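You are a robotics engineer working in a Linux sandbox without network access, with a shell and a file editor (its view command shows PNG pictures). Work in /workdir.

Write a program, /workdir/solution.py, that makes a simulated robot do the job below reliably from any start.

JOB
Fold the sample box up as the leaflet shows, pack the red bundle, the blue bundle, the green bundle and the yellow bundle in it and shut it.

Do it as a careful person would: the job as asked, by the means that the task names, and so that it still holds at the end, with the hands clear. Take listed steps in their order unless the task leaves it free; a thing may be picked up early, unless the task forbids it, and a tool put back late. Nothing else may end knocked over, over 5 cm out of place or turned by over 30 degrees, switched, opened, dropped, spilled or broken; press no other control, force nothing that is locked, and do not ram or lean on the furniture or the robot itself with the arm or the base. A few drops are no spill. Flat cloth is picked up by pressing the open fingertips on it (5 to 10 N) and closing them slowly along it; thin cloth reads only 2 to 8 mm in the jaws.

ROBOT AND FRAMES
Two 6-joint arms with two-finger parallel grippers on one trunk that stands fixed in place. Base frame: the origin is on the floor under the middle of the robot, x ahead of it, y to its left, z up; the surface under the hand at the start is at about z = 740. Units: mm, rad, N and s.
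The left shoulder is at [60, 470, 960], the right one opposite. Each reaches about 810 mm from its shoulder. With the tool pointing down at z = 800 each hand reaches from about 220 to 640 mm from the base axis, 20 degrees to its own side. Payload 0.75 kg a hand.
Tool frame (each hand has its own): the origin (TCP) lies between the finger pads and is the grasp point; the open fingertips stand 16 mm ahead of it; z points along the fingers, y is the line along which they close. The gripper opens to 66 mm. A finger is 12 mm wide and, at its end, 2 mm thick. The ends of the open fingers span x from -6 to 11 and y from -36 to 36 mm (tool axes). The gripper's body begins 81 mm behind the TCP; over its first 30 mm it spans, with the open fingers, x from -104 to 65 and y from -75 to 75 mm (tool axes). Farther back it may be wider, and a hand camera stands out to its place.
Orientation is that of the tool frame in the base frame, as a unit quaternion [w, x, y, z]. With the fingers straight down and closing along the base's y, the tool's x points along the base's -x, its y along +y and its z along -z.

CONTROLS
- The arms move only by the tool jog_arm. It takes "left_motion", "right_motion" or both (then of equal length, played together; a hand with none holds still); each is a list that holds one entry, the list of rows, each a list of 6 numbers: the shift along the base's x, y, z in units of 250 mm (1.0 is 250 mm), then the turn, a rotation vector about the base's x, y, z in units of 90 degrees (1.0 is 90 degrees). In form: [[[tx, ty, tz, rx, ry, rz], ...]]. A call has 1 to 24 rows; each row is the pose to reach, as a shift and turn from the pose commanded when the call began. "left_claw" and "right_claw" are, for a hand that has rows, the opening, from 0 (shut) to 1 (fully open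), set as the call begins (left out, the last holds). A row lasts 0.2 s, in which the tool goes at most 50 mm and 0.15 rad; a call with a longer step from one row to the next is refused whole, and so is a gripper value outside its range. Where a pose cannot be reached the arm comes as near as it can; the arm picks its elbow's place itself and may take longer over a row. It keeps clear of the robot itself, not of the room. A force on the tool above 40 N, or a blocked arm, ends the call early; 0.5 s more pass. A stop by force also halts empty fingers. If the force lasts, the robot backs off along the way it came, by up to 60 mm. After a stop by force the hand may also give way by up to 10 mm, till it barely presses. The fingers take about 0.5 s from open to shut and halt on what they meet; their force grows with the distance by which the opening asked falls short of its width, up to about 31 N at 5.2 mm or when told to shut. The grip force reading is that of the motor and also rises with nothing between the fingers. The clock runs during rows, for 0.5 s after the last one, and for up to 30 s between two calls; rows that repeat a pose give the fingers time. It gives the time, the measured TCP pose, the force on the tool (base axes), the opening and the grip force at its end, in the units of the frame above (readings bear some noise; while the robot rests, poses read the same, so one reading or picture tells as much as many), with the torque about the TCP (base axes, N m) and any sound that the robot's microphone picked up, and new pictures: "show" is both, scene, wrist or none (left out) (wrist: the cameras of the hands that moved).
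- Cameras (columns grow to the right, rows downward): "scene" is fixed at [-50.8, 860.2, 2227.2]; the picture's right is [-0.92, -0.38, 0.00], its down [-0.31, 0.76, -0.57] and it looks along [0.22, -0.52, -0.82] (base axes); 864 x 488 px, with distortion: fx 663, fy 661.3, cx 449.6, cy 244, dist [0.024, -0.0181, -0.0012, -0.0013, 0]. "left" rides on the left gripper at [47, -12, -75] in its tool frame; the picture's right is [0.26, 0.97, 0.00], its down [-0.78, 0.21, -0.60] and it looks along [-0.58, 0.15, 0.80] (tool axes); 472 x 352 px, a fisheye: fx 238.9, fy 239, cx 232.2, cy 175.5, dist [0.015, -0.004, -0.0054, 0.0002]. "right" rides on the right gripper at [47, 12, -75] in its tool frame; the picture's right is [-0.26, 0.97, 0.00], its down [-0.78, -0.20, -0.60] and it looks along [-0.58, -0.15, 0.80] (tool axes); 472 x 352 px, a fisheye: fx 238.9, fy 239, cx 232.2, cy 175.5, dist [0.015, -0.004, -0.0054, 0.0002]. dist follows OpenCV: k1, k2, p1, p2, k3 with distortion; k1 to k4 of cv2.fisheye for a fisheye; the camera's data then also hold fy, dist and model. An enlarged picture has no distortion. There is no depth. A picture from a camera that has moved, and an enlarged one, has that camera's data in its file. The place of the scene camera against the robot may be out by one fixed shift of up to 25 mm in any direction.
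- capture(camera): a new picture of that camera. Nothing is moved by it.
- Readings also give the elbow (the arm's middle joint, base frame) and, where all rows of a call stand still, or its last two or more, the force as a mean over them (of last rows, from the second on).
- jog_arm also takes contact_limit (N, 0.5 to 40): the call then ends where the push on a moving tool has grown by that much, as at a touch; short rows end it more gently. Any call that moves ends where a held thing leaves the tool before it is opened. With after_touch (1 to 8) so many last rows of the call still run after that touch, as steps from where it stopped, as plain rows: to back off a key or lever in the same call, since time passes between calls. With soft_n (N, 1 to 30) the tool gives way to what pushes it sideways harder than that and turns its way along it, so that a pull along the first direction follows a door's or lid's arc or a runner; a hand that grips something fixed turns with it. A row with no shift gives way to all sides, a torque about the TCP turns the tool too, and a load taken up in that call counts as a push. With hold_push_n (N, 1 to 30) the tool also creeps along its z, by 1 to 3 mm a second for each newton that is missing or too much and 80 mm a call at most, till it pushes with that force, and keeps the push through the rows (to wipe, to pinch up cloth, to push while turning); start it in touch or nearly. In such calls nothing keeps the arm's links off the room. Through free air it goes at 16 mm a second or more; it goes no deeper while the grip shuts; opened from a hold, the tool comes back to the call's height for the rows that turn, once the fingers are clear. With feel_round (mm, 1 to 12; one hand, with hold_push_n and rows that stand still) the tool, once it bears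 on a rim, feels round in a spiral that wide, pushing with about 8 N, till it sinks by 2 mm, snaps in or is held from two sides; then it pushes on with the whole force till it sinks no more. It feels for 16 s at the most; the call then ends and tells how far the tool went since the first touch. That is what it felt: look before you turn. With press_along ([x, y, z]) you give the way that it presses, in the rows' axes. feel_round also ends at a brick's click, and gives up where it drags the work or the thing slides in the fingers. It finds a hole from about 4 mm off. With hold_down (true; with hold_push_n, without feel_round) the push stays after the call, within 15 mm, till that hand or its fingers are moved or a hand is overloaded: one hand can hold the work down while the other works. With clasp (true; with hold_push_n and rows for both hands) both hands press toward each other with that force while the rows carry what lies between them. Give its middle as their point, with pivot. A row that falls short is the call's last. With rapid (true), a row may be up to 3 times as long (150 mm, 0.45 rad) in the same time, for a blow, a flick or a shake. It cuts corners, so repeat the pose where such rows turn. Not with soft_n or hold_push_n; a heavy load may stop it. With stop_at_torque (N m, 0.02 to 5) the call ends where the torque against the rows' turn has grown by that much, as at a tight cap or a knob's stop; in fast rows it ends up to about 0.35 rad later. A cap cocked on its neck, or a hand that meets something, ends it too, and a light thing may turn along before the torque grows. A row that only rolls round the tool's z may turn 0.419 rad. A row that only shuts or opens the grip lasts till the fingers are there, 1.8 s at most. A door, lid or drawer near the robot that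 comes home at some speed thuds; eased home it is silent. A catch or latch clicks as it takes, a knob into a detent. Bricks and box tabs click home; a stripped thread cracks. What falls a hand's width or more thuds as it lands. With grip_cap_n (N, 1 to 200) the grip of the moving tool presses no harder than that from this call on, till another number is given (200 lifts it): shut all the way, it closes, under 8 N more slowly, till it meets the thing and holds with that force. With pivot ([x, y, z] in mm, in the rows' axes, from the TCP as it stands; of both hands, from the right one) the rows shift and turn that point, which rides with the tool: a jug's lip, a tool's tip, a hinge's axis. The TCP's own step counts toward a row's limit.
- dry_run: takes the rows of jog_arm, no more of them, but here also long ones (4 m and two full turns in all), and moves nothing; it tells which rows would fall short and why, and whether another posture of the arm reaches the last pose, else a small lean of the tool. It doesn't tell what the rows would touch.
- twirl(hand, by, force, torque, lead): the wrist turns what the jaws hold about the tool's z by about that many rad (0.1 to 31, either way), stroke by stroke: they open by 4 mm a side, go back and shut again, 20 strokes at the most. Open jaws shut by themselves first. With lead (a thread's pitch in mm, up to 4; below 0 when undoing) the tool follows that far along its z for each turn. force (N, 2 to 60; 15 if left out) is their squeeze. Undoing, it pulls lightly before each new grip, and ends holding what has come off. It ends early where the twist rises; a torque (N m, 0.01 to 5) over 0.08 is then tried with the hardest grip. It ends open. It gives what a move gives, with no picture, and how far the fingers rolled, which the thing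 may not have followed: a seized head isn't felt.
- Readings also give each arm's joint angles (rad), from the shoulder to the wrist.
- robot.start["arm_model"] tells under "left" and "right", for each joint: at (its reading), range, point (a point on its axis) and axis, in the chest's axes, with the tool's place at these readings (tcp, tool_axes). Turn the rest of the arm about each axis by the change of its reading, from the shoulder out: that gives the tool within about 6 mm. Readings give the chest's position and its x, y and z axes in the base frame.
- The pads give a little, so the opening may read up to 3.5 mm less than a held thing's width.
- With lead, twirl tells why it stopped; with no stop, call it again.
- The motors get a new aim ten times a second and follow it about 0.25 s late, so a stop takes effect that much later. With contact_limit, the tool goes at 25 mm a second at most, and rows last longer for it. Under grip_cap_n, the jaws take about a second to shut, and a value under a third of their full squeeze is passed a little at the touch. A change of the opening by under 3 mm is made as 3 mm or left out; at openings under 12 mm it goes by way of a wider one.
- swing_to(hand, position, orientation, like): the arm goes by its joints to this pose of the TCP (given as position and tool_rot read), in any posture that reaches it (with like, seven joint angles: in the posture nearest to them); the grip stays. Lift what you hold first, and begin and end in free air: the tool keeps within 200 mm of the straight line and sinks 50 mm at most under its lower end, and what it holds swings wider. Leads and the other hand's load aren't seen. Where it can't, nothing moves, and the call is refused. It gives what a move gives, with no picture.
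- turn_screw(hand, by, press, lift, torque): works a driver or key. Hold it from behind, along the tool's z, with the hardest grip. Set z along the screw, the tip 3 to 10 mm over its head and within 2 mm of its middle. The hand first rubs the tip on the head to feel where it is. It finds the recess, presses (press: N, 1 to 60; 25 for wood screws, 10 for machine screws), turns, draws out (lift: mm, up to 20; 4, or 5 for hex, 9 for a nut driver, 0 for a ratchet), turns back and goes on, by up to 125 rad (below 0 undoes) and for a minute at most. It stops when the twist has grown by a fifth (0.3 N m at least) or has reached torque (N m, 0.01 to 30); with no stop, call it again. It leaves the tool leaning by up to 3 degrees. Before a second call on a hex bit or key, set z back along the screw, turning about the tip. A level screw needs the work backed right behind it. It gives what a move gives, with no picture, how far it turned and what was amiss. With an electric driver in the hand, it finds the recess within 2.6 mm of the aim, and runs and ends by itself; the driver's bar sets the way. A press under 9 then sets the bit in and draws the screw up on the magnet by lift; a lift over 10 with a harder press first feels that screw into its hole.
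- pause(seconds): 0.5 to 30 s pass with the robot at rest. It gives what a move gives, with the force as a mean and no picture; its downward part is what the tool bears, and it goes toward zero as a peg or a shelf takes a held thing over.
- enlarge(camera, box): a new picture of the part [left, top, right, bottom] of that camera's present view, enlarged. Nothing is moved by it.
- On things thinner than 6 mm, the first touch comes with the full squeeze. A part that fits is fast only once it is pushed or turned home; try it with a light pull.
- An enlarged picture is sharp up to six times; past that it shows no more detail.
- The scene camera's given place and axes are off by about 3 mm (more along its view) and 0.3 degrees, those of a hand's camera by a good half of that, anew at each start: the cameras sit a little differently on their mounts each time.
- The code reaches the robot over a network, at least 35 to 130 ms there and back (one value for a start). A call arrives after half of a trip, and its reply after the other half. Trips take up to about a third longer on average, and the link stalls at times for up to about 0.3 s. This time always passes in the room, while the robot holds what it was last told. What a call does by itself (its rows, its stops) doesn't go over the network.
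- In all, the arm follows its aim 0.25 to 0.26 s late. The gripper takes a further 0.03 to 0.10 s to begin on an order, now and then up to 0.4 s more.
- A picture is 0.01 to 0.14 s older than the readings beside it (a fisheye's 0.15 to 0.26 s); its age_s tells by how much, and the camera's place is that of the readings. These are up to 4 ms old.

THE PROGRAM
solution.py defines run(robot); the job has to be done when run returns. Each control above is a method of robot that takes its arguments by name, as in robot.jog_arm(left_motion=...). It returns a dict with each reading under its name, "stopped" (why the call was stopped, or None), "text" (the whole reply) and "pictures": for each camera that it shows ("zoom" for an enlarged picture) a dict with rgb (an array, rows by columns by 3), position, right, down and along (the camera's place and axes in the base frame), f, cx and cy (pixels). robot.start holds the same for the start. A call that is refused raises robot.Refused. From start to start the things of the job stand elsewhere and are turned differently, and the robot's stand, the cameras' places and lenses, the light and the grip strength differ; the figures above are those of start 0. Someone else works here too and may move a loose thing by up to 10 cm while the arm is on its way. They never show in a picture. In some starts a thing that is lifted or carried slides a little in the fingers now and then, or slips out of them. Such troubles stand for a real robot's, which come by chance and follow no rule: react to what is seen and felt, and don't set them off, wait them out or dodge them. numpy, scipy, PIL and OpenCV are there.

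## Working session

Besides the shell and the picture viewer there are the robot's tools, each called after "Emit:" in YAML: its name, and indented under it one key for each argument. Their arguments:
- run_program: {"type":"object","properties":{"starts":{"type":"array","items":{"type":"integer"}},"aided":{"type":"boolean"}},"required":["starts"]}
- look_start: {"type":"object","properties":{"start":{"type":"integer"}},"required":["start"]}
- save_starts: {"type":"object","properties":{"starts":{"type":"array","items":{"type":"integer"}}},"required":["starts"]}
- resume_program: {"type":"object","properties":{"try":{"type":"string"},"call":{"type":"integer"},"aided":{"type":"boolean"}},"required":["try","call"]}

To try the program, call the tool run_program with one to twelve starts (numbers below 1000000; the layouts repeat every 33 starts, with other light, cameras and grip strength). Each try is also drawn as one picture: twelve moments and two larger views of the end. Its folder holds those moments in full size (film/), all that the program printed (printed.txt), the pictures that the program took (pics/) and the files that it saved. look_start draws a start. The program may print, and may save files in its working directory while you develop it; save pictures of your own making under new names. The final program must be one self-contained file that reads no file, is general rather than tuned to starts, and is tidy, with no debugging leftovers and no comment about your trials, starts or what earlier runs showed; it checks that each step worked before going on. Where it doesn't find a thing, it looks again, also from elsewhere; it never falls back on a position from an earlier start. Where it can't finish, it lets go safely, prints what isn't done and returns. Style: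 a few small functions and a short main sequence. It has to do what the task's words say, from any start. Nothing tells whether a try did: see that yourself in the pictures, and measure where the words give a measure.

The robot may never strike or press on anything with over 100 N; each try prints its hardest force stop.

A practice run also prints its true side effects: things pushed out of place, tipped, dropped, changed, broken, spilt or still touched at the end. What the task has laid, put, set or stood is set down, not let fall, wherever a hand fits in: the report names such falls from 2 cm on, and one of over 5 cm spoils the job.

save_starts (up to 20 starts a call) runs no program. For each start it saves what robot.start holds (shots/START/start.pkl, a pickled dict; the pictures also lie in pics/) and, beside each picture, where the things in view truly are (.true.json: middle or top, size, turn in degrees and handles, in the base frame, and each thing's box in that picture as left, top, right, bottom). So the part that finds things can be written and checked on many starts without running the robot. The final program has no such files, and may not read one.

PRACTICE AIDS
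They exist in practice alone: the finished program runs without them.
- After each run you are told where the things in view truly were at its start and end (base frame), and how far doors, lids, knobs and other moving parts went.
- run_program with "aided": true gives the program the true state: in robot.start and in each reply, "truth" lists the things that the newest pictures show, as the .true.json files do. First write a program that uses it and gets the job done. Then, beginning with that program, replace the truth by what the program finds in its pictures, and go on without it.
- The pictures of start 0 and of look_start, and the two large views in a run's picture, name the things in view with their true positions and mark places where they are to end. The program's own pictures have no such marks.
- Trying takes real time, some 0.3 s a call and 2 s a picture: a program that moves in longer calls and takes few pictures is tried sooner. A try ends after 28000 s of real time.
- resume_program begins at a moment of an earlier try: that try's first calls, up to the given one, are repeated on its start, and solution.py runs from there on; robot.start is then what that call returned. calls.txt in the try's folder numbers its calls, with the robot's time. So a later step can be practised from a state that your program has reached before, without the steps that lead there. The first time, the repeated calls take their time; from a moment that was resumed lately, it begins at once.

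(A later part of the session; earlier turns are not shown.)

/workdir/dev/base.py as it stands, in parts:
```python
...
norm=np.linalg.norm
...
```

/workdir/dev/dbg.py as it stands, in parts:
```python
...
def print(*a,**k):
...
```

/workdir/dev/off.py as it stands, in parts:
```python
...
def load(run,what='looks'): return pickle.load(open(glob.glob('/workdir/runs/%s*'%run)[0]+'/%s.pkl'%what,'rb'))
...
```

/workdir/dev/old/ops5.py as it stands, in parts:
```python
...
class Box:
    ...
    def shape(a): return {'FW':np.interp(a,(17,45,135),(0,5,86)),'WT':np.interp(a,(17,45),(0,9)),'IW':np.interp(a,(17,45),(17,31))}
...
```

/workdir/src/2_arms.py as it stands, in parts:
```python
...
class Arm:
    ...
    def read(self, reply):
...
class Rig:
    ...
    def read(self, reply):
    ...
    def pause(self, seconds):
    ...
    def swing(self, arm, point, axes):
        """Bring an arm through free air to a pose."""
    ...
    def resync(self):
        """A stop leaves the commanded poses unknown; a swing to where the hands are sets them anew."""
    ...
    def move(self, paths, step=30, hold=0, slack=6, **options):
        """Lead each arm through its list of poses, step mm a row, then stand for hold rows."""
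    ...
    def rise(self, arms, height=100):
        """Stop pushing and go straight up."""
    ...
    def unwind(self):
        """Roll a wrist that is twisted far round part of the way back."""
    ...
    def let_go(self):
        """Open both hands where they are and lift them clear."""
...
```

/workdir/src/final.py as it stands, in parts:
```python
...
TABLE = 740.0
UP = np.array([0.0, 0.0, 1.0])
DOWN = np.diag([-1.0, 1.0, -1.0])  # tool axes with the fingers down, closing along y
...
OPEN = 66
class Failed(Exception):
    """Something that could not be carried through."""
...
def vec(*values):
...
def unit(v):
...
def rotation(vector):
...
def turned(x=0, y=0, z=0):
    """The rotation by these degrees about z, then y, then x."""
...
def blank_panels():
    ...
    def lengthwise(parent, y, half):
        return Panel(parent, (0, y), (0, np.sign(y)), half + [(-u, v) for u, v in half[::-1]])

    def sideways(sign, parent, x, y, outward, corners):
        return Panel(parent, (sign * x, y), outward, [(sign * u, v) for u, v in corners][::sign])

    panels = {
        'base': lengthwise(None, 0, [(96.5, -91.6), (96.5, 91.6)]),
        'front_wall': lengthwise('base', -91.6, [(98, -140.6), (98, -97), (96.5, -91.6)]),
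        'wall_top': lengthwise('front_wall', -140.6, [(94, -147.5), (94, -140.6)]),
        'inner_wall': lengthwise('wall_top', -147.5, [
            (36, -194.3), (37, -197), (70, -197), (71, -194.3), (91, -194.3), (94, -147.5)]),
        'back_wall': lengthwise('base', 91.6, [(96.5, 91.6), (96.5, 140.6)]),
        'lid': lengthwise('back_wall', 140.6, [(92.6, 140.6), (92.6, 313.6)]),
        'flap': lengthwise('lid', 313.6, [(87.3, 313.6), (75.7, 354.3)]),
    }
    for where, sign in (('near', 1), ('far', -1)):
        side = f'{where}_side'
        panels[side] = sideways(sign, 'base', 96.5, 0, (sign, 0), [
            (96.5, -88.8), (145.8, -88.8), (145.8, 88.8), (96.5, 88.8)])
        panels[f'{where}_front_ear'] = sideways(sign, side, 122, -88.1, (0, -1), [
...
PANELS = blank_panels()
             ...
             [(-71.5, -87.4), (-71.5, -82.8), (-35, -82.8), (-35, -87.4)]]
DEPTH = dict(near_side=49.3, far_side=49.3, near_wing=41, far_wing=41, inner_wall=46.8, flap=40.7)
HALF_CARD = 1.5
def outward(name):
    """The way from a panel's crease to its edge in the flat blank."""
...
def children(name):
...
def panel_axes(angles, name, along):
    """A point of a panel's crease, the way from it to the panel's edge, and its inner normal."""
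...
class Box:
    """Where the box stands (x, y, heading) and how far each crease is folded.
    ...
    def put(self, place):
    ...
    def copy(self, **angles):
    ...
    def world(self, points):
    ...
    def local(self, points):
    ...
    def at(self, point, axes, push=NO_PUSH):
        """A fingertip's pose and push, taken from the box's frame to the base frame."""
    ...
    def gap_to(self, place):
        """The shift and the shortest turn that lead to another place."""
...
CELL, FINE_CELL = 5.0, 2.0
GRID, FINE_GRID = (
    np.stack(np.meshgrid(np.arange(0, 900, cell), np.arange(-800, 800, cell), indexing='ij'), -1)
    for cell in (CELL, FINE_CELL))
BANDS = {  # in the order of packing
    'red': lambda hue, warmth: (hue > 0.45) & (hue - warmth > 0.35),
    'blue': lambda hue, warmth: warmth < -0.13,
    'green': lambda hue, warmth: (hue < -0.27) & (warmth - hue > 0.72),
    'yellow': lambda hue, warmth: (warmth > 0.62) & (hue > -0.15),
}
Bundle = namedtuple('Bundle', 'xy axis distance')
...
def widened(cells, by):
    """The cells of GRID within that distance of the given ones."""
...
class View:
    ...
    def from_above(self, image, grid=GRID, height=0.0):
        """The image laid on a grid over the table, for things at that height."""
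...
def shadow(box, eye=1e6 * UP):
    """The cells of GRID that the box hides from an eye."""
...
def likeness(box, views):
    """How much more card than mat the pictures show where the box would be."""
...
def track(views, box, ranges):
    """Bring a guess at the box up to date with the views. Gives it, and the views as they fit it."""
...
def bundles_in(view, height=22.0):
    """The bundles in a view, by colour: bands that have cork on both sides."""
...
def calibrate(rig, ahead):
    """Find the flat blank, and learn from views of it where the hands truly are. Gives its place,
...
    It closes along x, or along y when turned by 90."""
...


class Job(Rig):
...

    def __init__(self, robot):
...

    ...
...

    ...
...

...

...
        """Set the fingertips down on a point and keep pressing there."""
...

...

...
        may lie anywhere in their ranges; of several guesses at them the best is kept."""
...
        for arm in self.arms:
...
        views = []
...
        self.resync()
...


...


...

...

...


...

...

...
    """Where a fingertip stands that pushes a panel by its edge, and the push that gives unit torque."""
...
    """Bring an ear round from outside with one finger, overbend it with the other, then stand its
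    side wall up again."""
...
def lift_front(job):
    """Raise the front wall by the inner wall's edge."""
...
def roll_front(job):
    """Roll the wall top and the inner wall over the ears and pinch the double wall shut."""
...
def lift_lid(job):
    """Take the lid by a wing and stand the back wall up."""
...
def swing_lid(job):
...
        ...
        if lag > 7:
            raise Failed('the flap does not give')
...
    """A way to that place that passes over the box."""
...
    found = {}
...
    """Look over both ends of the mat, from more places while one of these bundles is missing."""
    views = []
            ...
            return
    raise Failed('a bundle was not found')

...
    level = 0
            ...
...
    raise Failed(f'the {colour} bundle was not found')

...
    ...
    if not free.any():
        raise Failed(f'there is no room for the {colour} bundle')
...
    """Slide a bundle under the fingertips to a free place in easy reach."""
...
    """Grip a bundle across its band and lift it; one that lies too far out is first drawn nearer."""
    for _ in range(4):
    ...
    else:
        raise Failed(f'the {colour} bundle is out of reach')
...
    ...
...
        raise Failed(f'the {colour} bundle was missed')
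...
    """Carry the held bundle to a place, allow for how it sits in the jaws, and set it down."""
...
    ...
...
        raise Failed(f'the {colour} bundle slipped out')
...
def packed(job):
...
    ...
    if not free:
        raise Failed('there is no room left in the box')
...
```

```bash
cd /workdir/src; cat > 4_fold.py <<'E'
# ---- The hands at the box ------------------------------------------------------------------------

UPRIGHT = vec([0, -1, 0], [-1, 0, 0], [0, 0, -1]).T


def hand(arm, lean=0, turn=0):
    """The axes, in the box's frame, of a hand that leans back toward its own end of the box.
    It closes along x, or along y when turned by 90."""
    return turned(x=arm.end * lean, z=arm.end * turn + 90 - 90 * arm.end) @ UPRIGHT


class Job(Rig):
    """The rig with the box and the bundles. front is the arm at the front wall's end of the box,
    back the one at the lid's end. Poses are given in the box's frame."""

    def __init__(self, robot):
        super().__init__(robot)
        self.box = self.front = self.back = None
        self.bundles, self.views_of_box = {}, []
        self.mat = np.zeros(GRID.shape[:2], bool)  # where bare mat has been seen
        self.reserved = np.zeros(GRID.shape[:2], bool)  # where the work on the box needs room

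    def go(self, paths, **options):
        self.move({arm: [self.box.at(*pose) for pose in path] for arm, path in paths.items()}, **options)

    def lead(self, arm, *poses, jaws=None, **options):
        """Move one hand alone."""
        self.go({arm: poses}, jaws={} if jaws is None else {arm: jaws}, **options)

    def fingertip(self, arm, q):
        return self.box.local(arm.pose(q)[0])

    def steer(self, arm, axes, toward=(0, 0, 0), width=0, corner=True):
        """From now on steer the tip of the finger on that side: its lower corner, or its middle."""
        low = 4.5 * np.clip(10 * axes[2, 0], -1, 1) if corner else 0
        arm.point = vec(2.5 - low, self.box.side * np.sign(axes[:, 1] @ toward) * width / 2, 0)

    def approach(self, poses, jaws, height=100):
        """Bring each hand over its pose, with that opening."""
        self.go({arm: [(vec(*pose[0][:2], height), pose[1])] for arm, pose in poses.items()},
                jaws=jaws, grip_cap_n=200)

    def press(self, arm, point, axes, force=16):
        """Set the fingertips down on a point and keep pressing there."""
        self.lead(arm, (point + 12 * UP, axes), step=25)
        self.lead(arm, (point, axes), (point, axes, -force * UP), step=10)

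    def brace(self, arm, pose, jaws, spot, lean=35, spread=50, height=100):
        """Bring a hand over its first pose, and let the other hold the card down at a spot."""
        holder = self.back if arm is self.front else self.front
        point, axes = vec(*spot, 2 * HALF_CARD), hand(holder, lean)
        self.steer(holder, axes)
        self.approach({arm: pose, holder: (point, axes)}, {arm: jaws, holder: spread}, height)
        self.press(holder, point, axes)

    def look(self, focus=60, guesses=({},), **ranges):
        """Look at the box, most closely at that y, to find its place and creases. The creases named
        may lie anywhere in their ranges; of several guesses at them the best is kept."""
        boxes = [self.box.copy(**angles) for angles in guesses]
        top = max(box.height() for box in boxes)
        x, y = np.clip(self.box.world(vec(0, focus, 0))[:2], (350, -90), (410, 90))
        for arm in self.arms:
            arm.point = np.zeros(3)
        self.rise(self.arms, max(95, top + 35))
        self.unwind()
        views = []
        for aside in (50, -50):
            poses = {arm: [(vec(x + arm.sign * aside, y + arm.sign * 145, TABLE + max(150, top + 70)),
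                            turned(x=-arm.sign * 10, z=-arm.sign * 90) @ DOWN)] for arm in self.arms}
            views += self.views(poses, jaws=dict.fromkeys(poses, OPEN), grip_cap_n=200)
        self.resync()
        found = [track(views, box, ranges) for box in boxes]
        self.box, self.views_of_box = max(found, key=lambda box_and_views: likeness(*box_and_views))


# ---- Folding -------------------------------------------------------------------------------------

HOLDING_SPOT = (45, 22)  # where the base is held down while the front wall is worked


def sprung_back(angle):
    """Where a crease comes to rest after it has been held at that angle."""
    return 0.65 * (angle - 14.5)


def drag(job, goal, force=12):
    """Slide the box toward a place under two shut fingertips. It lags in turning, so they turn farther."""
    way = job.box.gap_to(goal) * [1, 1, 1.35]
    stages = [Box(job.box.place + u * way, job.box.side) for u in np.linspace(0, 1, 4)]

    def awkwardness(spot):
        overreach = max(max(300 - x, x - 490, 0) for x, _, _ in (stage.world(spot) for stage in stages))
        return overreach + 0.1 * norm(spot[:2] - [0, 230 * (spot[1] > 150)])

    poses, paths = {}, {}
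    for arm, rows in ((job.front, [-15]), (job.back, [230, 200, 165])):
        spot = min((vec(x, y, 3) for x in (0, -35, 35, -70, 70) for y in rows), key=awkwardness)
        poses[arm] = spot, hand(arm, 22)
        shift = stages[-1].world(spot) - stages[0].world(spot)
        push = force * (0.6 * shift / max(norm(shift), 2) - UP)
        paths[arm] = [(*stage.at(*poses[arm])[:2], push) for stage in stages]
        job.steer(arm, hand(arm, 22))
    job.approach(poses, dict.fromkeys(poses, 0))
    job.go({arm: [(spot + 10 * UP, axes)] for arm, (spot, axes) in poses.items()})
    job.go({arm: [pose, (*pose, -force * UP)] for arm, pose in poses.items()}, step=10)
    job.move(paths, step=12)
    job.box.put(stages[-1].place)
    job.go({arm: [(*pose, -force * UP)] for arm, pose in poses.items()})


class Pinch:
    """A hand that spans a flat panel, from just inside its crease to its edge, and rolls inward."""

    def __init__(self, arm, panel, along):
        self.arm, self.out, self.depth = arm, outward(panel), DEPTH[panel]
        self.axes = hand(arm, 0, 90 * abs(self.out[1]))
        self.spot = panel_axes({}, panel, along)[0] - 11 * self.out
        self.force, self.most_roll = 13.0, 90

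    def pose(self, height, roll=0, load=0, pull=0):
        """The pose of the inner fingertip; at no roll the outer one stands lower, on the mat."""
        angle = np.radians(min(roll, self.most_roll)) - 3.5 / (self.depth + 14)
        axes = rotation(np.cross(self.out, UP) * angle) @ self.axes
        return vec(*self.spot[:2], height), axes, -load * self.force * UP - pull * self.out

    def follow_inner_finger(self, job, width):
        job.steer(self.arm, self.axes, -self.out, width)
        self.spot = job.fingertip(self.arm, self.arm.goal)


def crimp(job, pinches, roll):
    """Start flat panels, one for each hand, so that their edges stay off the mat."""
    def go(*steps, **options):
        job.go({pinch.arm: [pinch.pose(*step) for step in steps] for pinch in pinches}, **options)

    for pinch in pinches:
        job.steer(pinch.arm, pinch.axes, -pinch.out, pinch.depth + 16.7)
    go([70], jaws={pinch.arm: pinch.depth + 16.7 for pinch in pinches}, grip_cap_n=200)
    go([20], [8], [2.5], [2.5, 0, 1], step=15)
    for pinch in pinches:
        pinch.follow_inner_finger(job, pinch.depth + 9)
    go([2.5, 0, 1], jaws={pinch.arm: pinch.depth - 14 for pinch in pinches}, grip_cap_n=13, hold=4)
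    for stage in ((1, 1), (2, 3), (5, 8), (12, 16, 20), (24, 28), (roll,)):
        for pinch in pinches:
            pinch.force = np.clip(pinch.force + 0.6 * (24.5 - pinch.arm.support), 12, 28)
            if stage[0] > 20:
                pinch.follow_inner_finger(job, pinch.arm.width + 3)
        go(*[(2.5, angle, 1, min(angle, 3)) for angle in stage])
        for pinch in pinches:
            if pinch.arm.width < pinch.depth - 8:  # the edge has slipped from the jaws
                pinch.most_roll = min(pinch.most_roll, stage[-1])
    job.pause(3)
    go([2.5, roll / 2, 0.6])
    go([4, roll / 2], [14, roll / 2], jaws={pinch.arm: pinch.arm.width + 12 for pinch in pinches})
    go([70], step=15)


def edge_contact(angles, panel, along, overlap=13):
    """Where a fingertip stands that pushes a panel by its edge, and the push that gives unit torque."""
    crease, way, normal = panel_axes(angles, panel, along)
    depth = DEPTH[panel]
    if normal[2] < 0.11:
        return crease + (depth - overlap) * way - HALF_CARD * normal, normal / (depth - overlap)
    edge, out = crease + depth * way - HALF_CARD * normal, unit(way * [1, 1, 0])
    push = unit(min(0.3, normal[2]) * UP - out)
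    return edge - min(overlap, edge[2] - 4) * (UP + 0.114 * out), push / (depth * max(push @ normal, 0.6))


def fold(job, arm, panel, along, axes, spot, top, torque=200):
    """Push a started panel round its crease to the angle top, hold it there and let it spring back."""
    def contact(angle, effort=0):
        point, push = edge_contact({**job.box.angles, panel: angle}, panel, along)
        return point, axes, push * effort

    now = start = job.box.angles[panel]
    angles = np.arange(start - 4, top + 25)
    arc = vec(*[contact(angle)[0] for angle in angles])
    outside = contact(start)[0] + 8 * outward(panel), axes
    job.steer(arm, axes, outward(panel), 40)
    job.brace(arm, outside, 40, spot)
    job.lead(arm, outside, step=15)
    effort = torque
    for stroke in range(22):
        aim = min(now + 16, top)
        job.lead(arm, contact(aim, effort * min(1, (aim - start) / (0.7 * start + 10))), step=8)
        here = job.fingertip(arm, arm.q)
        now = max(start, angles[norm(arc - here, axis=1).argmin()])
        if now > top - 2.5 or effort >= 2.2 * torque:
            break
        if stroke:
            point, _, push = contact(aim, 1)
            lag = (point - here) @ unit(push)
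            most = 2.2 if aim == top else 1.3
            effort = np.clip(effort + 0.25 * lag / norm(push), 0.4 * torque, most * torque)
    job.pause(4)
    easing = np.linspace(effort, -effort, 8).clip(0)
    job.lead(arm, *map(contact, np.linspace(now, 0.45 * now, 8), easing), step=12)
    job.rise([arm])
    job.box.angles[panel] = sprung_back(now)


def fold_ear(job, arm, ear, top, torque=80):
    """Bring an ear round from outside with one finger, overbend it with the other, then stand its
    side wall up again."""
    x, y = np.sign(PANELS[ear].pivot)
    start, axes = job.box.angles[ear], hand(arm, 35)

    def contact(angle, load=0, gap=0):
        crease, way, normal = panel_axes({**job.box.angles, ear: angle}, ear, 110 * x)
        point = crease + 42 * way - (HALF_CARD + 4.5 * abs(normal[1]) + gap) * normal
        return vec(*point[:2], max(point[2], 15)), axes, normal * load * torque / 42

    job.steer(arm, axes, (x, 0, 0), 62, corner=False)
    job.brace(arm, contact(start, gap=9), 62, (-25 * x, -15 * y), lean=30)
    job.lead(arm, contact(start, gap=9), step=15)
    job.lead(arm, *[contact(angle, 1) for angle in np.linspace(start, 92, 10)], step=6)
    job.pause(1.5)
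    released = contact(35, gap=5)
    aside, _, height = released[0]
    job.lead(arm, contact(75), contact(55), released, ((aside, 156 * y, height), axes), step=12)

    job.steer(arm, axes, (-x, 0, 0), 62, corner=False)
    job.lead(arm, ((64 * x, 156 * y, height), axes), contact(50, gap=6),
             contact(65, 0.3), contact(80, 0.5), contact(95, 0.6), step=10)
    job.lead(arm, *[contact(angle, 0.7) for angle in np.linspace(105, top, 5)], step=6)
    job.pause(3)
    job.lead(arm, *map(contact, np.linspace(top - 10, 75, 5)), step=10)
    job.rise([arm], 66)

    job.steer(arm, axes, (x, 0, 0), 62, corner=False)
    upright = (95.5 * x, 45 * y, 36), axes, (-2 * x, 0, 0)
    job.lead(arm, ((122 * x, 45 * y, 66), axes), ((120 * x, 45 * y, 36), axes), upright, upright, step=12)
    job.lead(arm, ((112 * x, 45 * y, 36), axes), step=8)
    job.rise([arm])
    job.box.angles[ear] = sprung_back(top)


def lift_front(job):
    """Raise the front wall by the inner wall's edge."""
    arm, axes = job.front, hand(job.front, 0, 90)

    def contact(bend, effort=0):
        angles = dict(front_wall=np.interp(bend, (17, 45, 135), (0, 5, 86)),
                      wall_top=np.interp(bend, (17, 45), (0, 9)),
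                      inner_wall=np.interp(bend, (17, 45), (17, 31)))
        point, push = edge_contact(angles, 'inner_wall', -25)
        return point, hand(arm, np.interp(bend, (100, 135), (0, 10)), 90), push * effort

    edge, bends = contact(17)[0], np.linspace(17, 135, 16)
    job.steer(arm, axes, (0, -1, 0), 56)
    job.brace(arm, (edge, axes), 56, HOLDING_SPOT, spread=30)
    job.lead(arm, (edge - [0, 8, 0], axes), step=15)
    job.lead(arm, (edge, axes, (0, 4, 0)), step=5)
    job.lead(arm, *map(contact, bends, np.interp(bends, (17, 130), (130, 100))), step=8)
    job.pause(3)
    job.lead(arm, *map(contact, range(125, 60, -12)), step=12)
    job.rise([arm], 110)
    job.box.angles.update(front_wall=46, wall_top=1, inner_wall=19)


def roll_front(job):
    """Roll the wall top and the inner wall over the ears and pinch the double wall shut."""
    arm, axes = job.front, hand(job.front, 0, 90)
    walls = 'front_wall', 'wall_top', 'inner_wall'

    def contact(angles, depth, effort=0, lean=0, down=0):
        crease, way, normal = panel_axes(dict(zip(walls, angles)), 'inner_wall', -25)
        push = normal * effort / (depth + 6) - down * UP
        return crease + depth * way - 2.5 * normal, hand(arm, lean, 90), push

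    point, leaning, _ = first = contact([job.box.angles[name] for name in walls], 18, 0, 30)
    job.steer(arm, axes, (0, 1, 0), 62)
    job.brace(arm, (point - [0, 45, 0], leaning), 62, HOLDING_SPOT, spread=30, height=120)
    job.lead(arm, (point - [0, 30, 0], leaning), step=15)
    for stage in ([first, contact((70, 8, 26), 18, 60, 30), contact((86, 10, 30), 18, 90, 25)],
                  [contact((88, 25, 38), 17, 180, 20), contact((88, 40, 44), 16, 200, 15)],
                  [contact((88, 55, 46), 15, 220, 8), contact((88, 70, 46), 15, 220)],
                  [contact((89, 85, 46), 15, 220)],
                  [contact((89, 85, 46), 28, 200), contact((89, 85, 50), 39, 200)]):
        job.lead(arm, *stage, step=6, hold=3)
    for inner, width, effort in ((52, 50, 200), (55, 38, 200), (60, 30, 0)):
        job.steer(arm, axes, (0, 1, 0), width)
        job.lead(arm, contact((90, 88, inner), 37, effort, down=4), jaws=width, step=8, hold=2)

    job.steer(arm, axes)
    job.lead(arm, ((-25, -79, 15), axes), ((-25, -79, 6), axes, -10 * UP), step=8, hold=3)
    for y in (-86, -88, -90, -92):
        job.lead(arm, ((-25, y, 5), axes, -3 * UP), jaws=0, step=8, hold=12)
        if arm.width < 11:
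            break
    job.lead(arm, ((-25, -87, 10), axes), jaws=25, hold=3)
    job.rise([arm], 110)
    job.box.angles.update(front_wall=90, wall_top=72, inner_wall=107)


def lock_front(job, squeeze):
    """Stroke the double wall downward until its tabs click into their slots, then press its top flat."""
    arm = job.front

    def astride(height, down=0):
        return (-25, -87.5, height), hand(arm, 0, 90), -down * UP

    def on_top(height, down=0):
        return (0, -87.5, height), hand(arm), -down * UP

    job.steer(arm, hand(arm, 0, 90))
    job.approach({arm: astride(26)}, {arm: 34})
    job.lead(arm, astride(26), step=15)
    job.lead(arm, astride(26), jaws=0, grip_cap_n=squeeze, hold=6)
    for height, down in ((24, 8), (20, 14), (14, squeeze + 8), (10, 0)):
        job.lead(arm, astride(height, down), step=4, hold=1)
    job.lead(arm, astride(10), jaws=25, hold=3)
    job.rise([arm], 80)
    job.approach({arm: on_top(60)}, {arm: 60}, 80)
    job.lead(arm, on_top(60), step=15)
    for down in (5, 12, 17, 0):
        job.lead(arm, on_top(52, down), step=8, hold=3)
    job.box.angles.update(front_wall=90, wall_top=90, inner_wall=90)


def lift_lid(job):
    """Take the lid by a wing and stand the back wall up."""
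    arm = job.back

    def grip(angle, pull=0, above=0):
        angles = dict(back_wall=min(angle, 88), lid=min(angle / 3, 10) + max(angle - 88, 0), near_wing=90)
        crease, way, _ = panel_axes(angles, 'near_wing', 232)
        return crease + (17 + above) * way, hand(arm, 30 - 0.62 * angle), pull * way

    job.steer(arm, hand(arm), corner=False)
    job.brace(arm, grip(0), 30, (-10, -10))
    job.lead(arm, grip(0), step=15)
    job.lead(arm, grip(0), jaws=0, hold=3)
    job.lead(arm, *[grip(angle, pull=1.5) for angle in range(5, 91, 5)], step=15)
    job.pause(3)
    job.lead(arm, *map(grip, range(80, 45, -10)), step=15)
    job.lead(arm, grip(50), jaws=30, hold=2)
    job.lead(arm, grip(50, above=45), step=15)
    job.box.angles.update(back_wall=35, lid=3)


def swing_lid(job):
    """Push the lid over from behind until it is just ajar. The other hand holds the front wall
    down, and then waits before it."""
    arm, holder, holding = job.back, job.front, hand(job.front, 35)

    def contact(angle, force=0, depth=None):
        wall, lean = min(angle - 3, 89), np.interp(angle, (60, 150), (55, 40))
        crease, way, normal = panel_axes(dict(back_wall=wall, lid=angle - wall), 'lid', 15)
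        depth = depth or np.interp(angle, (120, 160), (155, 125))
        gap = max(0, (173 - depth) * np.tan(np.radians(109 - lean - angle))) if angle < 80 else 0
        return crease + depth * way - (HALF_CARD + gap) * normal, hand(arm, lean), force * normal * (angle > 50)

    start = max(18, job.box.angles['back_wall'] + job.box.angles['lid'] - 25)
    point, axes, _ = contact(start, depth=200)
    job.steer(holder, holding)
    arm.point = vec(-2, 0, 0)
    job.go({arm: [((15, point[1], job.box.height() + 50), axes)], holder: [((-35, -88, 110), holding)]},
           jaws={arm: 50, holder: 40}, grip_cap_n=200)
    job.press(holder, vec(-35, -88, 52), holding, force=10)
    job.lead(arm, (point, axes), contact(start), step=20)
    job.lead(arm, *[contact(angle, 1.5) for angle in np.linspace(start + 7, 130, 14)], step=18)
    job.lead(holder, ((-35, -88, 54), holding), ((-35, -100, 62), holding), ((-20, -150, 100), holding),
             ((0, -140, 130), hand(holder, 48, 90)), step=20)
    job.lead(arm, *[contact(angle, 1.5) for angle in range(137, 158, 5)], step=15)


def tuck_flap(job, bend=109):
    """Take the lid's front edge between open fingers, bend the flap in while the other hand backs
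    the box, and roll the hand upright to press the lid home."""
    arm, backer, axes = job.front, job.back, hand(job.front, 48, 90)
    rest = np.clip(job.box.angles['flap'] - 4, 55, 65)

    def contact(ajar, part, force=0, gap=0):
        angles = dict(back_wall=90, lid=90 - ajar, flap=rest + part * (bend - rest))
        crease, way, normal = panel_axes(angles, 'flap', 0)
        return crease + (24 + 2 * part) * way - (HALF_CARD + gap) * normal, axes, force * normal

    def behind(y=93, z=42, force=0):
        return (0, y, z), hand(backer, 50), (0, -force, 0)

    job.steer(arm, axes, -UP, 43, corner=False)
    job.lead(arm, contact(22, 0, gap=22), jaws=43)
    job.lead(arm, contact(22, 0, force=1), step=8)
    job.lead(backer, behind(-10, 135), behind(60, 130), behind(115, 80), behind(110), step=25)
    job.lead(backer, behind(force=0.7), step=8)
    extra = 0
    for ajar, part, width in ((21, 0.3, 43), (20, 0.55, 38), (19, 0.75, 34), (18, 0.9, 30), (17, 1, 30),
                              (16, 1, 30), (14, 1, 30), (12, 1, 30), (10.5, 1, 30)):
        force = np.clip(1 + part + extra, 0, 6)
        pose = contact(ajar, part, force)
        job.steer(arm, axes, -UP, width, corner=False)
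        job.go({arm: [pose], backer: [behind(force=force)]}, jaws={arm: width}, step=5, hold=1)
        shift = job.fingertip(backer, backer.q)[1] - 93
        lag = pose[0][1] + shift - job.fingertip(arm, arm.q)[1]
        if lag > 7:
            raise Failed('the flap does not give')
        extra += 0.12 * lag
    rolling = [((0, y + shift, z), hand(arm, lean, 90), -down * UP) for y, z, lean, down in (
        (-82, 57, 38, 0), (-85, 56, 25, 0), (-88, 55, 10, 1), (-88, 52, 0, 2), (-88, 52, 0, 7))]
    job.go({arm: rolling, backer: [behind(force=1)]}, jaws={arm: 34}, step=6, hold=8)
    job.go({arm: [((0, shift - 88, z), hand(arm, 0, 90)) for z in (54, 130)],
            backer: [behind(110), behind(130, 130)]}, step=10)
    job.box.angles.update(back_wall=88, lid=93, flap=87)


E
sed -i 's/self.bearing_force = /self.support = /' 2_arms.py
cat > 5_pack.py <<'E'
# ---- Handling the bundles ------------------------------------------------------------------------

LOOKOUTS = [(290, 340, 230), (480, 300, 200), (300, 490, 200), (500, 440, 200), (380, 200, 200),
            (560, 220, 170)]  # x, y to the hand's own side, height
PLACES_IN_BOX = [(41, -33), (-41, -33), (41, 35), (-41, 35)]
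EASY_REACH = 600
GRIP_HEIGHT = 6


def bearing(arm, xy):
    x, y = xy - arm.shoulder
    return np.degrees(np.arctan2(y, x))


def reaching(arm, xy, height, twist=0):
    """A pose that points down, leaning only as far as the reach demands."""
    way = vec(*(xy - arm.shoulder), 0)
    lean = np.arcsin(np.clip((norm(way) - 565 + max(height - 80, 0) / 4) / 216, 0, 0.7))
    axes = rotation(lean * np.cross(unit(way), UP)) @ turned(z=bearing(arm, xy) + twist) @ DOWN
    return vec(*xy, TABLE + height), axes


def twist_across(arm, xy, axis, near):
    """Of the twists that set the jaws across an axis, the nearest to a given one."""
    return np.clip(near + (axis - bearing(arm, xy) - near + 90) % 180 - 90, -165, 165)


def twist_for(arm, xy, axis):
    """The twist that sets the jaws across an axis and keeps the hand's bulk off the leaflet."""
    twist = twist_across(arm, xy, axis, 0)
    x, y = xy + 120 * turned(z=bearing(arm, xy) + twist)[:2, 0]
    return twist_across(arm, xy, axis, -np.copysign(180, twist)) if x > 640 and abs(y) < 330 else twist


def route(job, arm, xy, height, twist=0):
    """A way to that place that passes over the box."""
    arm.point = vec(2.5, 0, 0)
    here, rim, path = arm.pose(arm.goal)[0] - TABLE * UP, job.box.rim() - TABLE * UP, []
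    for x, y, z, turn in np.linspace([*here, arm.twist()], [*xy, height, twist], 9):
        clear = (rim[:, 2] + 30 - 1.5 * np.maximum(norm(rim[:, :2] - [x, y], axis=1) - 90, 0)).max()
        path.append(reaching(arm, vec(x, y), max(z, clear, 50), turn))
    return path


def note(job, views):
    """Record where the views show bare mat and bundles; of two sightings the nearer counts."""
    found = {}
    for view in views:
        job.mat |= view.from_above(view.mat) > 0.9
        workplace = job.mat | (shadow(job.box) > 0)
        for colour, bundle in bundles_in(view).items():
            nearest = bundle.distance < (found[colour].distance if colour in found else 650)
            if nearest and workplace[norm(GRID - bundle.xy, axis=2) < 80].mean() > 0.2:
                found[colour] = bundle
    job.bundles.update(found)
    return found


def survey(job, colours):
    """Look over both ends of the mat, from more places while one of these bundles is missing."""
    views = []
    for x, y, height in LOOKOUTS:
        paths = {arm: route(job, arm, vec(x, arm.sign * y), height) for arm in job.arms}
        views += job.views(paths, jaws=dict.fromkeys(paths, OPEN))
        if len(views) > 4 and set(colours) <= set(note(job, views)):
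            return
    raise Failed('a bundle was not found')


def hover(job, colour, heights=(100,)):
    """Bring the nearer hand over a bundle and down through these heights; at each, its camera must
    confirm the bundle's place. Gives the arm, and whether the bundle is too far out to grip."""
    level = 0
    for _ in range(9):
        xy, axis, _ = job.bundles[colour]
        if level:
            paths = {arm: [reaching(arm, xy, heights[level], twist_across(arm, xy, axis, arm.twist()))]}
        else:
            arm, idle = sorted(job.arms, key=lambda which: norm(xy - which.shoulder))
            far = norm(xy - arm.shoulder) > EASY_REACH
            over, twist = (xy - 70 * unit(xy - arm.shoulder), 0) if far else (xy, twist_for(arm, xy, axis))
            paths = {arm: route(job, arm, over, heights[0], twist),
                     idle: route(job, idle, vec(300, idle.sign * 400), 200)}
        seen = note(job, job.views(paths, jaws=dict.fromkeys(paths, OPEN))[:1]).get(colour)
        if seen and norm(seen.xy - xy) < 15 and (far or abs(np.sin(np.radians(seen.axis - axis))) < 0.25):
            level += 1
            if far or level == len(heights):
                return arm, far
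        elif seen or level:
            level = 0
        else:
            survey(job, [colour])
    raise Failed(f'the {colour} bundle was not found')


def free_spot(job, arm, colour):
    """The nearest place on the mat, in easy reach, that is clear of the other bundles and the box."""
    distance = norm(GRID - arm.shoulder, axis=2)
    free = ~widened(~job.mat, 40) & ~job.reserved & (distance > 220) & (distance < 545) & (GRID[..., 0] > 270)
    for other in job.bundles.keys() - {colour}:
        free &= norm(GRID - job.bundles[other].xy, axis=2) > 110
    if not free.any():
        raise Failed(f'there is no room for the {colour} bundle')
    return GRID[free][norm(GRID[free] - job.bundles[colour].xy, axis=1).argmin()]


def draw_near(job, arm, colour):
    """Slide a bundle under the fingertips to a free place in easy reach."""
    xy, goal = job.bundles[colour].xy, free_spot(job, arm, colour)
    push, touch = vec(*2.5 * (goal - xy) / max(norm(goal - xy), 1), -5), reaching(arm, xy, 24)
    sliding = [(*reaching(arm, point, 24), push) for point in np.linspace(xy, goal, 5)]
    job.move({arm: [reaching(arm, xy, 45)]}, jaws={arm: 20}, step=20)
    job.move({arm: [touch, (*touch, -5 * UP), *sliding]}, step=10)
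    job.rise([arm])
    job.bundles[colour] = job.bundles[colour]._replace(xy=goal)


def take(job, colour):
    """Grip a bundle across its band and lift it; one that lies too far out is first drawn nearer."""
    for _ in range(4):
        arm, far = hover(job, colour, (100, 38))
        if not far:
            break
        draw_near(job, arm, colour)
    else:
        raise Failed(f'the {colour} bundle is out of reach')
    xy, axis, _ = job.bundles[colour]
    point, axes = reaching(arm, xy, GRIP_HEIGHT, twist_across(arm, xy, axis, arm.twist()))
    job.move({arm: [(point + 30 * UP, axes)]})
    job.move({arm: [(point, axes)]}, step=5, contact_limit=14)
    job.move({arm: [(point, axes)]}, jaws={arm: 0}, grip_cap_n=18, hold=6)
    if not 38 < arm.width < 52:
        raise Failed(f'the {colour} bundle was missed')
    job.rise([arm], 50)
    return arm


def set_down(job, arm, colour, xy, axis, floor):
    """Carry the held bundle to a place, allow for how it sits in the jaws, and set it down."""
    twist = twist_for(arm, xy, axis)
    view, = job.views({arm: route(job, arm, xy, 50, twist)})
    if arm.width < 15:
        raise Failed(f'the {colour} bundle slipped out')
    tip, axes = arm.pose(arm.q)
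    seen, lengthwise = bundles_in(view, tip[2] - TABLE + 17).get(colour), axes[:2, 0]
    shift = np.clip((seen.xy - tip[:2]) @ lengthwise, -25, 25) if seen else 0
    top = max(tip[2] - TABLE, 50)
    path = [reaching(arm, xy - shift * lengthwise, z, twist) for z in (top, floor + 25, floor + GRIP_HEIGHT)]
    job.move({arm: path}, step=12, hold=1)
    job.move({arm: path[-1:]}, jaws={arm: arm.width + 11}, hold=2)
    job.rise([arm], top)
    job.bundles[colour] = Bundle(xy, axis, 0)


def move_bundle(job, colour, choose_place, axis=0, floor=0):
    """Take a bundle to the place chosen for the arm that holds it. Where that fails, lower it on the spot."""
    arm = take(job, colour)
    try:
        set_down(job, arm, colour, choose_place(arm), axis, floor)
    except Failed:
        if arm.width > 30 and arm.squeeze > 5:
            point, axes = arm.pose(arm.q)
            job.move({arm: [(vec(*point[:2], TABLE + GRIP_HEIGHT), axes)]}, step=5, contact_limit=14)
        raise


def packed(job):
    """The places, in the box's frame, of the bundles that the last look showed inside it."""
    seen = note(job, job.views_of_box)
    places = {colour: job.box.local(vec(*bundle.xy, TABLE))[:2] for colour, bundle in seen.items()}
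    return {colour: xy for colour, xy in places.items() if np.abs(xy).max() < 80}


def park(job, colour):
    move_bundle(job, colour, lambda arm: free_spot(job, arm, colour))
    hover(job, colour)


def put_in_box(job, colour):
    """Lay a bundle in the free place of the box that is handiest for the arm."""
    taken = packed(job).values()
    free = [job.box.world(vec(*place, 0))[:2] for place in PLACES_IN_BOX
            if all(norm(xy - place) > 35 for xy in taken)]
    if not free:
        raise Failed('there is no room left in the box')
    move_bundle(job, colour, lambda arm: max(free, key=lambda xy: arm.sign * xy[1] + 0.2 * xy[0]),
                axis=np.degrees(job.box.place[2]), floor=2 * HALF_CARD)


E
cat > 6_main.py <<'E'
# ---- The steps of the job ------------------------------------------------------------------------

STATIONS = {'far edges': (375, 50), 'tray': (400, 50), 'lid': (395, 150), 'packing': (388, 8)}


def station_place(job, station):
    """Where the box stands for a kind of work, so that both hands reach it well."""
    x, y = STATIONS[station]
    return vec(x, job.box.side * y, np.pi if job.box.side > 0 else 0)


def achieve(job, what, done, action, station=None, tries=4, **looking):
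    """Do an action, with the box at a station, and look at the result, until it is done.
    The action is told how often it has been tried."""
    for tried in range(tries):
        if done():
            return
        if station:
            move_box(job, station)
        try:
            action(tried)
            job.look(**looking)
        except Failed as why:
            print(f'Trouble in trying to {what}: {why}')
            job.let_go()
            job.look(**looking)
    if not done():
        raise Failed(f'could not {what}')


def bend_past(job, panel, least, action, station, **looking):
    """Work on a panel until it rests at more than the least angle."""
    what = f"fold the {panel.replace('_', ' ')}"
    achieve(job, what, lambda: job.box.angles[panel] > least, action, station, **looking)


def move_box(job, station):
    goal = station_place(job, station)
    achieve(job, 'slide the box into place', lambda: norm(job.box.gap_to(goal) * [1, 0.6, 200]) < 12,
            lambda _: drag(job, goal), tries=8)


def find_blank(job):
    for arm in job.arms:
        job.swing(arm, vec(350, arm.sign * 200, TABLE + 260), DOWN)
    for ahead in (0, 30, -30):
        place = calibrate(job, ahead)
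        if place is not None:
            job.box = Box(place, -1 if np.cos(place[2]) > 0 else 1)
            job.front, job.back = job.arms[::job.box.side]
            job.front.end, job.back.end = 1, -1
            return
    raise Failed('the flat blank was not found')


def clear_bundles(job):
    """Find the bundles and set aside those that lie where the blank has to go."""
    survey(job, BANDS)
    way = job.box.gap_to(station_place(job, 'far edges'))
    places = [job.box.place + u * way for u in (0.35, 0.7, 1)]
    places += [station_place(job, 'tray'), station_place(job, 'packing')]
    job.reserved = widened(np.any([shadow(Box(place)) for place in places], 0), 68)
    for colour in sorted(BANDS, key=lambda band: -abs(job.bundles[band].xy[1])):
        achieve(job, f'set the {colour} bundle aside',
                lambda: not job.reserved[norm(GRID - job.bundles[colour].xy, axis=2) < CELL].all(),
                lambda _: park(job, colour))
    job.look()


def start_creases(job):
    """Raise the outer panels' edges off the mat, so that a fingertip gets behind them."""
    for station, roll, pair in (('far edges', 42, dict(far_side=-65, far_wing=265)),
                                ('tray', 42, dict(near_side=-55, near_wing=245)),
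                                ('tray', 40, dict(inner_wall=0, flap=0))):
        def still_flat():
            return [Pinch(arm, panel, pair[panel]) for arm, panel in zip((job.front, job.back), pair)
                    if job.box.angles[panel] < 13]

        achieve(job, 'start the creases', lambda: not still_flat(), lambda _: crimp(job, still_flat(), roll),
                station, **dict.fromkeys(pair, (0, 40)))


def fold_sides(job):
    """Stand both side walls up; the base bends their ears outward on the way."""
    for side, arm in (('far_side', job.front), ('near_side', job.back)):
        def fold_side(tried):
            fold(job, arm, side, 0, hand(arm, 35), (-35 * outward(side)[0], 0), 156 + 5 * min(tried, 2))
            job.box.angles.update(dict.fromkeys(children(side), -33))

        ranges = {side: (5, 115), **dict.fromkeys(children(side), (-60, 20))}
        bend_past(job, side, 87, fold_side, 'tray', focus=0, **ranges)


def fold_ears(job, ends=('front', 'back')):
    """Fold the ears in; the back ones a little farther, or the back wall would jam under them."""
    for end in ends:
        arm, top, least = (job.front, 148, 72) if end == 'front' else (job.back, 157, 79)
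        for ear in (f'far_{end}_ear', f'near_{end}_ear'):
            bend_past(job, ear, least, lambda tried: fold_ear(job, arm, ear, top + 3 * tried), 'tray',
                      focus=0, **{ear: (-50, 110)})


def close_front(job):
    """Raise the front wall and roll it over until both tabs have clicked."""
    bend_past(job, 'front_wall', 30, lambda _: lift_front(job), 'tray',
              focus=-30, front_wall=(0, 70), inner_wall=(5, 45))
    clicks, sprung_open = job.clicks, dict(front_wall=50, wall_top=55, inner_wall=42)
    bend_past(job, 'front_wall', 80, lambda _: roll_front(job), 'tray',
              focus=-30, guesses=(sprung_open, {}), front_wall=(20, 92))
    achieve(job, 'click the tabs home', lambda: job.clicks >= clicks + 2 and job.box.angles['wall_top'] > 80,
            lambda tried: lock_front(job, 11 + 3 * tried), 'tray',
            focus=-30, far_back_ear=(50, 110), near_back_ear=(50, 110))
    fold_ears(job, ['back'])


def fold_lid_edges(job):
    """Bend the wings and the flap in while the lid still lies on the mat, where it can be held."""
    arm = job.back
    for wing in ('far_wing', 'near_wing'):
        spot = -35 * outward(wing)[0], 225
        bend_past(job, wing, 89, lambda tried: fold(job, arm, wing, 240, hand(arm, 35), spot, 163 + 3 * tried),
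                  'lid', focus=230, **{wing: (5, 120)})
    bend_past(job, 'flap', 55, lambda tried: fold(job, arm, 'flap', 0, hand(arm, 0, 90), (0, 175), 106 + 6 * tried),
              'lid', focus=230, flap=(5, 100))


def raise_back(job):
    bend_past(job, 'back_wall', 22, lambda _: lift_lid(job), 'packing', back_wall=(0, 70), lid=(-10, 50))


def pack(job):
    job.reserved = widened(shadow(job.box) > 0, 75)
    for colour in BANDS:
        achieve(job, f'pack the {colour} bundle', lambda: colour in packed(job),
                lambda _: put_in_box(job, colour), focus=0)


def shut(job):
    """Shut the lid and see that it stays down."""
    pressed_home = False

    def angle():
        return job.box.angles['back_wall'] + job.box.angles['lid']

    def close_lid(_):
        nonlocal pressed_home
        pressed_home = False
        if angle() < 150:
            swing_lid(job)
        tuck_flap(job)
        pressed_home = True

    guesses = dict(back_wall=51, lid=48, flap=62), dict(back_wall=88, lid=93, flap=87)
    achieve(job, 'shut the lid', lambda: pressed_home and angle() > 168, close_lid,
            focus=0, guesses=guesses, back_wall=(25, 91), lid=(0, 100))


STEPS = {
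    'find the blank': find_blank,
    'clear room for it': clear_bundles,
    'start its creases': start_creases,
    'fold the sides up': fold_sides,
    'fold the ears in': fold_ears,
    'roll the front wall over': close_front,
    'fold the wings and the flap in': fold_lid_edges,
    'raise the back wall': raise_back,
    'pack the bundles': pack,
    'shut the box': shut,
}


def run(robot):
    job = Job(robot)
    for number, step in enumerate(STEPS.values()):
        try:
            step(job)
        except Failed as why:
            job.let_go()
            print(f"Stopped: {why}. Not done: {', '.join(list(STEPS)[number:])}.")
            return
    print('The box is folded, packed and shut.')
E
cat 1_*.py 2_*.py 3_*.py 4_*.py 5_*.py 6_*.py > final.py; python3 -c "import final"; wc final.py; awk 'length>110{print FILENAME": "FNR": "length}' [1-6]_*.py
cat > /workdir/dev/replay.py <<'E'
# replay a recorded try into two programs and compare what they send
import sys,pickle,json,glob,os,numpy as np,cv2,time
run=glob.glob('/workdir/runs/%s*'%sys.argv[1])[0]; os.chdir('/tmp')
L=pickle.load(open(run+'/log.pkl','rb')); out=open(run+'/out.txt').read()
start=pickle.load(open('/workdir/shots/%s/start.pkl'%sys.argv[3],'rb'))
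files=sorted(glob.glob(run+'/pics/*.png')); groups=[f for f in files if not os.path.basename(f).startswith('000')]
class Robot:
    class Refused(Exception): pass
    def __init__(s): s.start=start; s.n=0; s.calls=[]; s.pics=list(groups)
    def __getattr__(s,name):
        def f(**k):
            nm,r=L[s.n][:2]; s.n+=1; s.calls.append((name,k)); assert nm==name,(s.n,nm,name)
            r=dict(r); r['text']='heard: click, click' if 'SOUND %d '%s.n in out else ''; r['pictures']={}
            if k.get('show')=='wrist':
                for _ in [h for h in('left','right') if h+'_motion' in k]:
                    p=s.pics.pop(0); c=json.load(open(p[:-3]+'json')); c['rgb']=cv2.imread(p)[...,::-1].copy(); r['pictures'][p[:-4].split('_')[-1]]=c
            return r
        return f
G={}; exec(open(sys.argv[2]).read(),G); R=Robot(); t=time.time()
try: G['run'](R)
finally: pickle.dump(R.calls,open(sys.argv[4],'wb')); print(len(R.calls),'of',len(L),'calls',round(time.time()-t),'s')
E
cd /workdir/dev; ls ../shots | tr '\n' ' '; ls ../runs/069_start44/pics | sed -n 7,14p
```

```text
 1563  9290 73174 final.py
4_fold.py: 352: 112
6_main.py: 121: 111
6_main.py: 123: 116
0 1 10 11 12 13 14 15 16 17 18 19 2 20 21 22 23 24 25 26 27 28 29 3 30 31 32 4 5 6 7 8 9 003_left.json
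003_left.png
003_right.json
003_right.png
005_left.json
005_left.png
005_right.json
005_right.png
```

Emit:
save_starts:
  starts: [44,52]

```text
shots/44: start.pkl, pics/000_scene.true.json, pics/000_right.true.json, pics/000_left.true.json
shots/52: start.pkl, pics/000_scene.true.json, pics/000_right.true.json, pics/000_left.true.json
```

```bash
cd /workdir/dev; (python3 replay.py 069_start44 /workdir/runs/069_start44/solution.py 44 /tmp/old.pkl 2>&1 | tail -3) & (python3 replay.py 069_start44 /workdir/src/final.py 44 /tmp/new.pkl 2>&1 | tail -6); wait
cat > cmp.py <<'E'
import pickle,numpy as np
a,b=[pickle.load(open('/tmp/%s.pkl'%n,'rb')) for n in('old','new')]; worst=0; shown=0
for i,((n,k),(m,l)) in enumerate(zip(a,b),1):
    d=[]
    if n!=m or set(k)!=set(l): d.append(('keys',n,m,set(k)^set(l)))
    else:
        for key in k:
            if isinstance(k[key],str): 
                if k[key]!=l[key]: d.append((key,k[key],l[key]))
                continue
            x,y=np.array(k[key],float),np.array(l[key],float)
            if x.shape!=y.shape: d.append((key,x.shape,y.shape)); continue
            e=np.abs(x-y).max()*(250 if 'motion' in key else 1); worst=max(worst,e)
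            if e>0.3: d.append((key,round(e,2)))
    if d and shown<25: print(i,d); shown+=1
print(len(a),len(b),'worst',worst)
E
python3 cmp.py
```

```text
The box is folded, packed and shut.
462 of 462 calls 78 s
462 of 462 calls 79 s
293 [('left_motion', (1, 4, 6), (1, 5, 6))]
295 [('left_motion', (1, 4, 6), (1, 5, 6))]
462 462 worst 0.012069835543374041
```

```bash
cd /workdir; ls; ls src; wc -l src/*.py; awk 'length>110 {print FILENAME": "FNR": "length}' src/[1-6]_*.py
```

```text
__pycache__
dev
pics
runs
shots
solution.py
src
start0
1_blank.py
2_arms.py
3_sight.py
4_fold.py
5_pack.py
6_main.py
final.py
   249 src/1_blank.py
   236 src/2_arms.py
   302 src/3_sight.py
   406 src/4_fold.py
   189 src/5_pack.py
   181 src/6_main.py
  1563 src/final.py
  3126 total
src/4_fold.py: 352: 112
src/6_main.py: 121: 111
src/6_main.py: 123: 116
```

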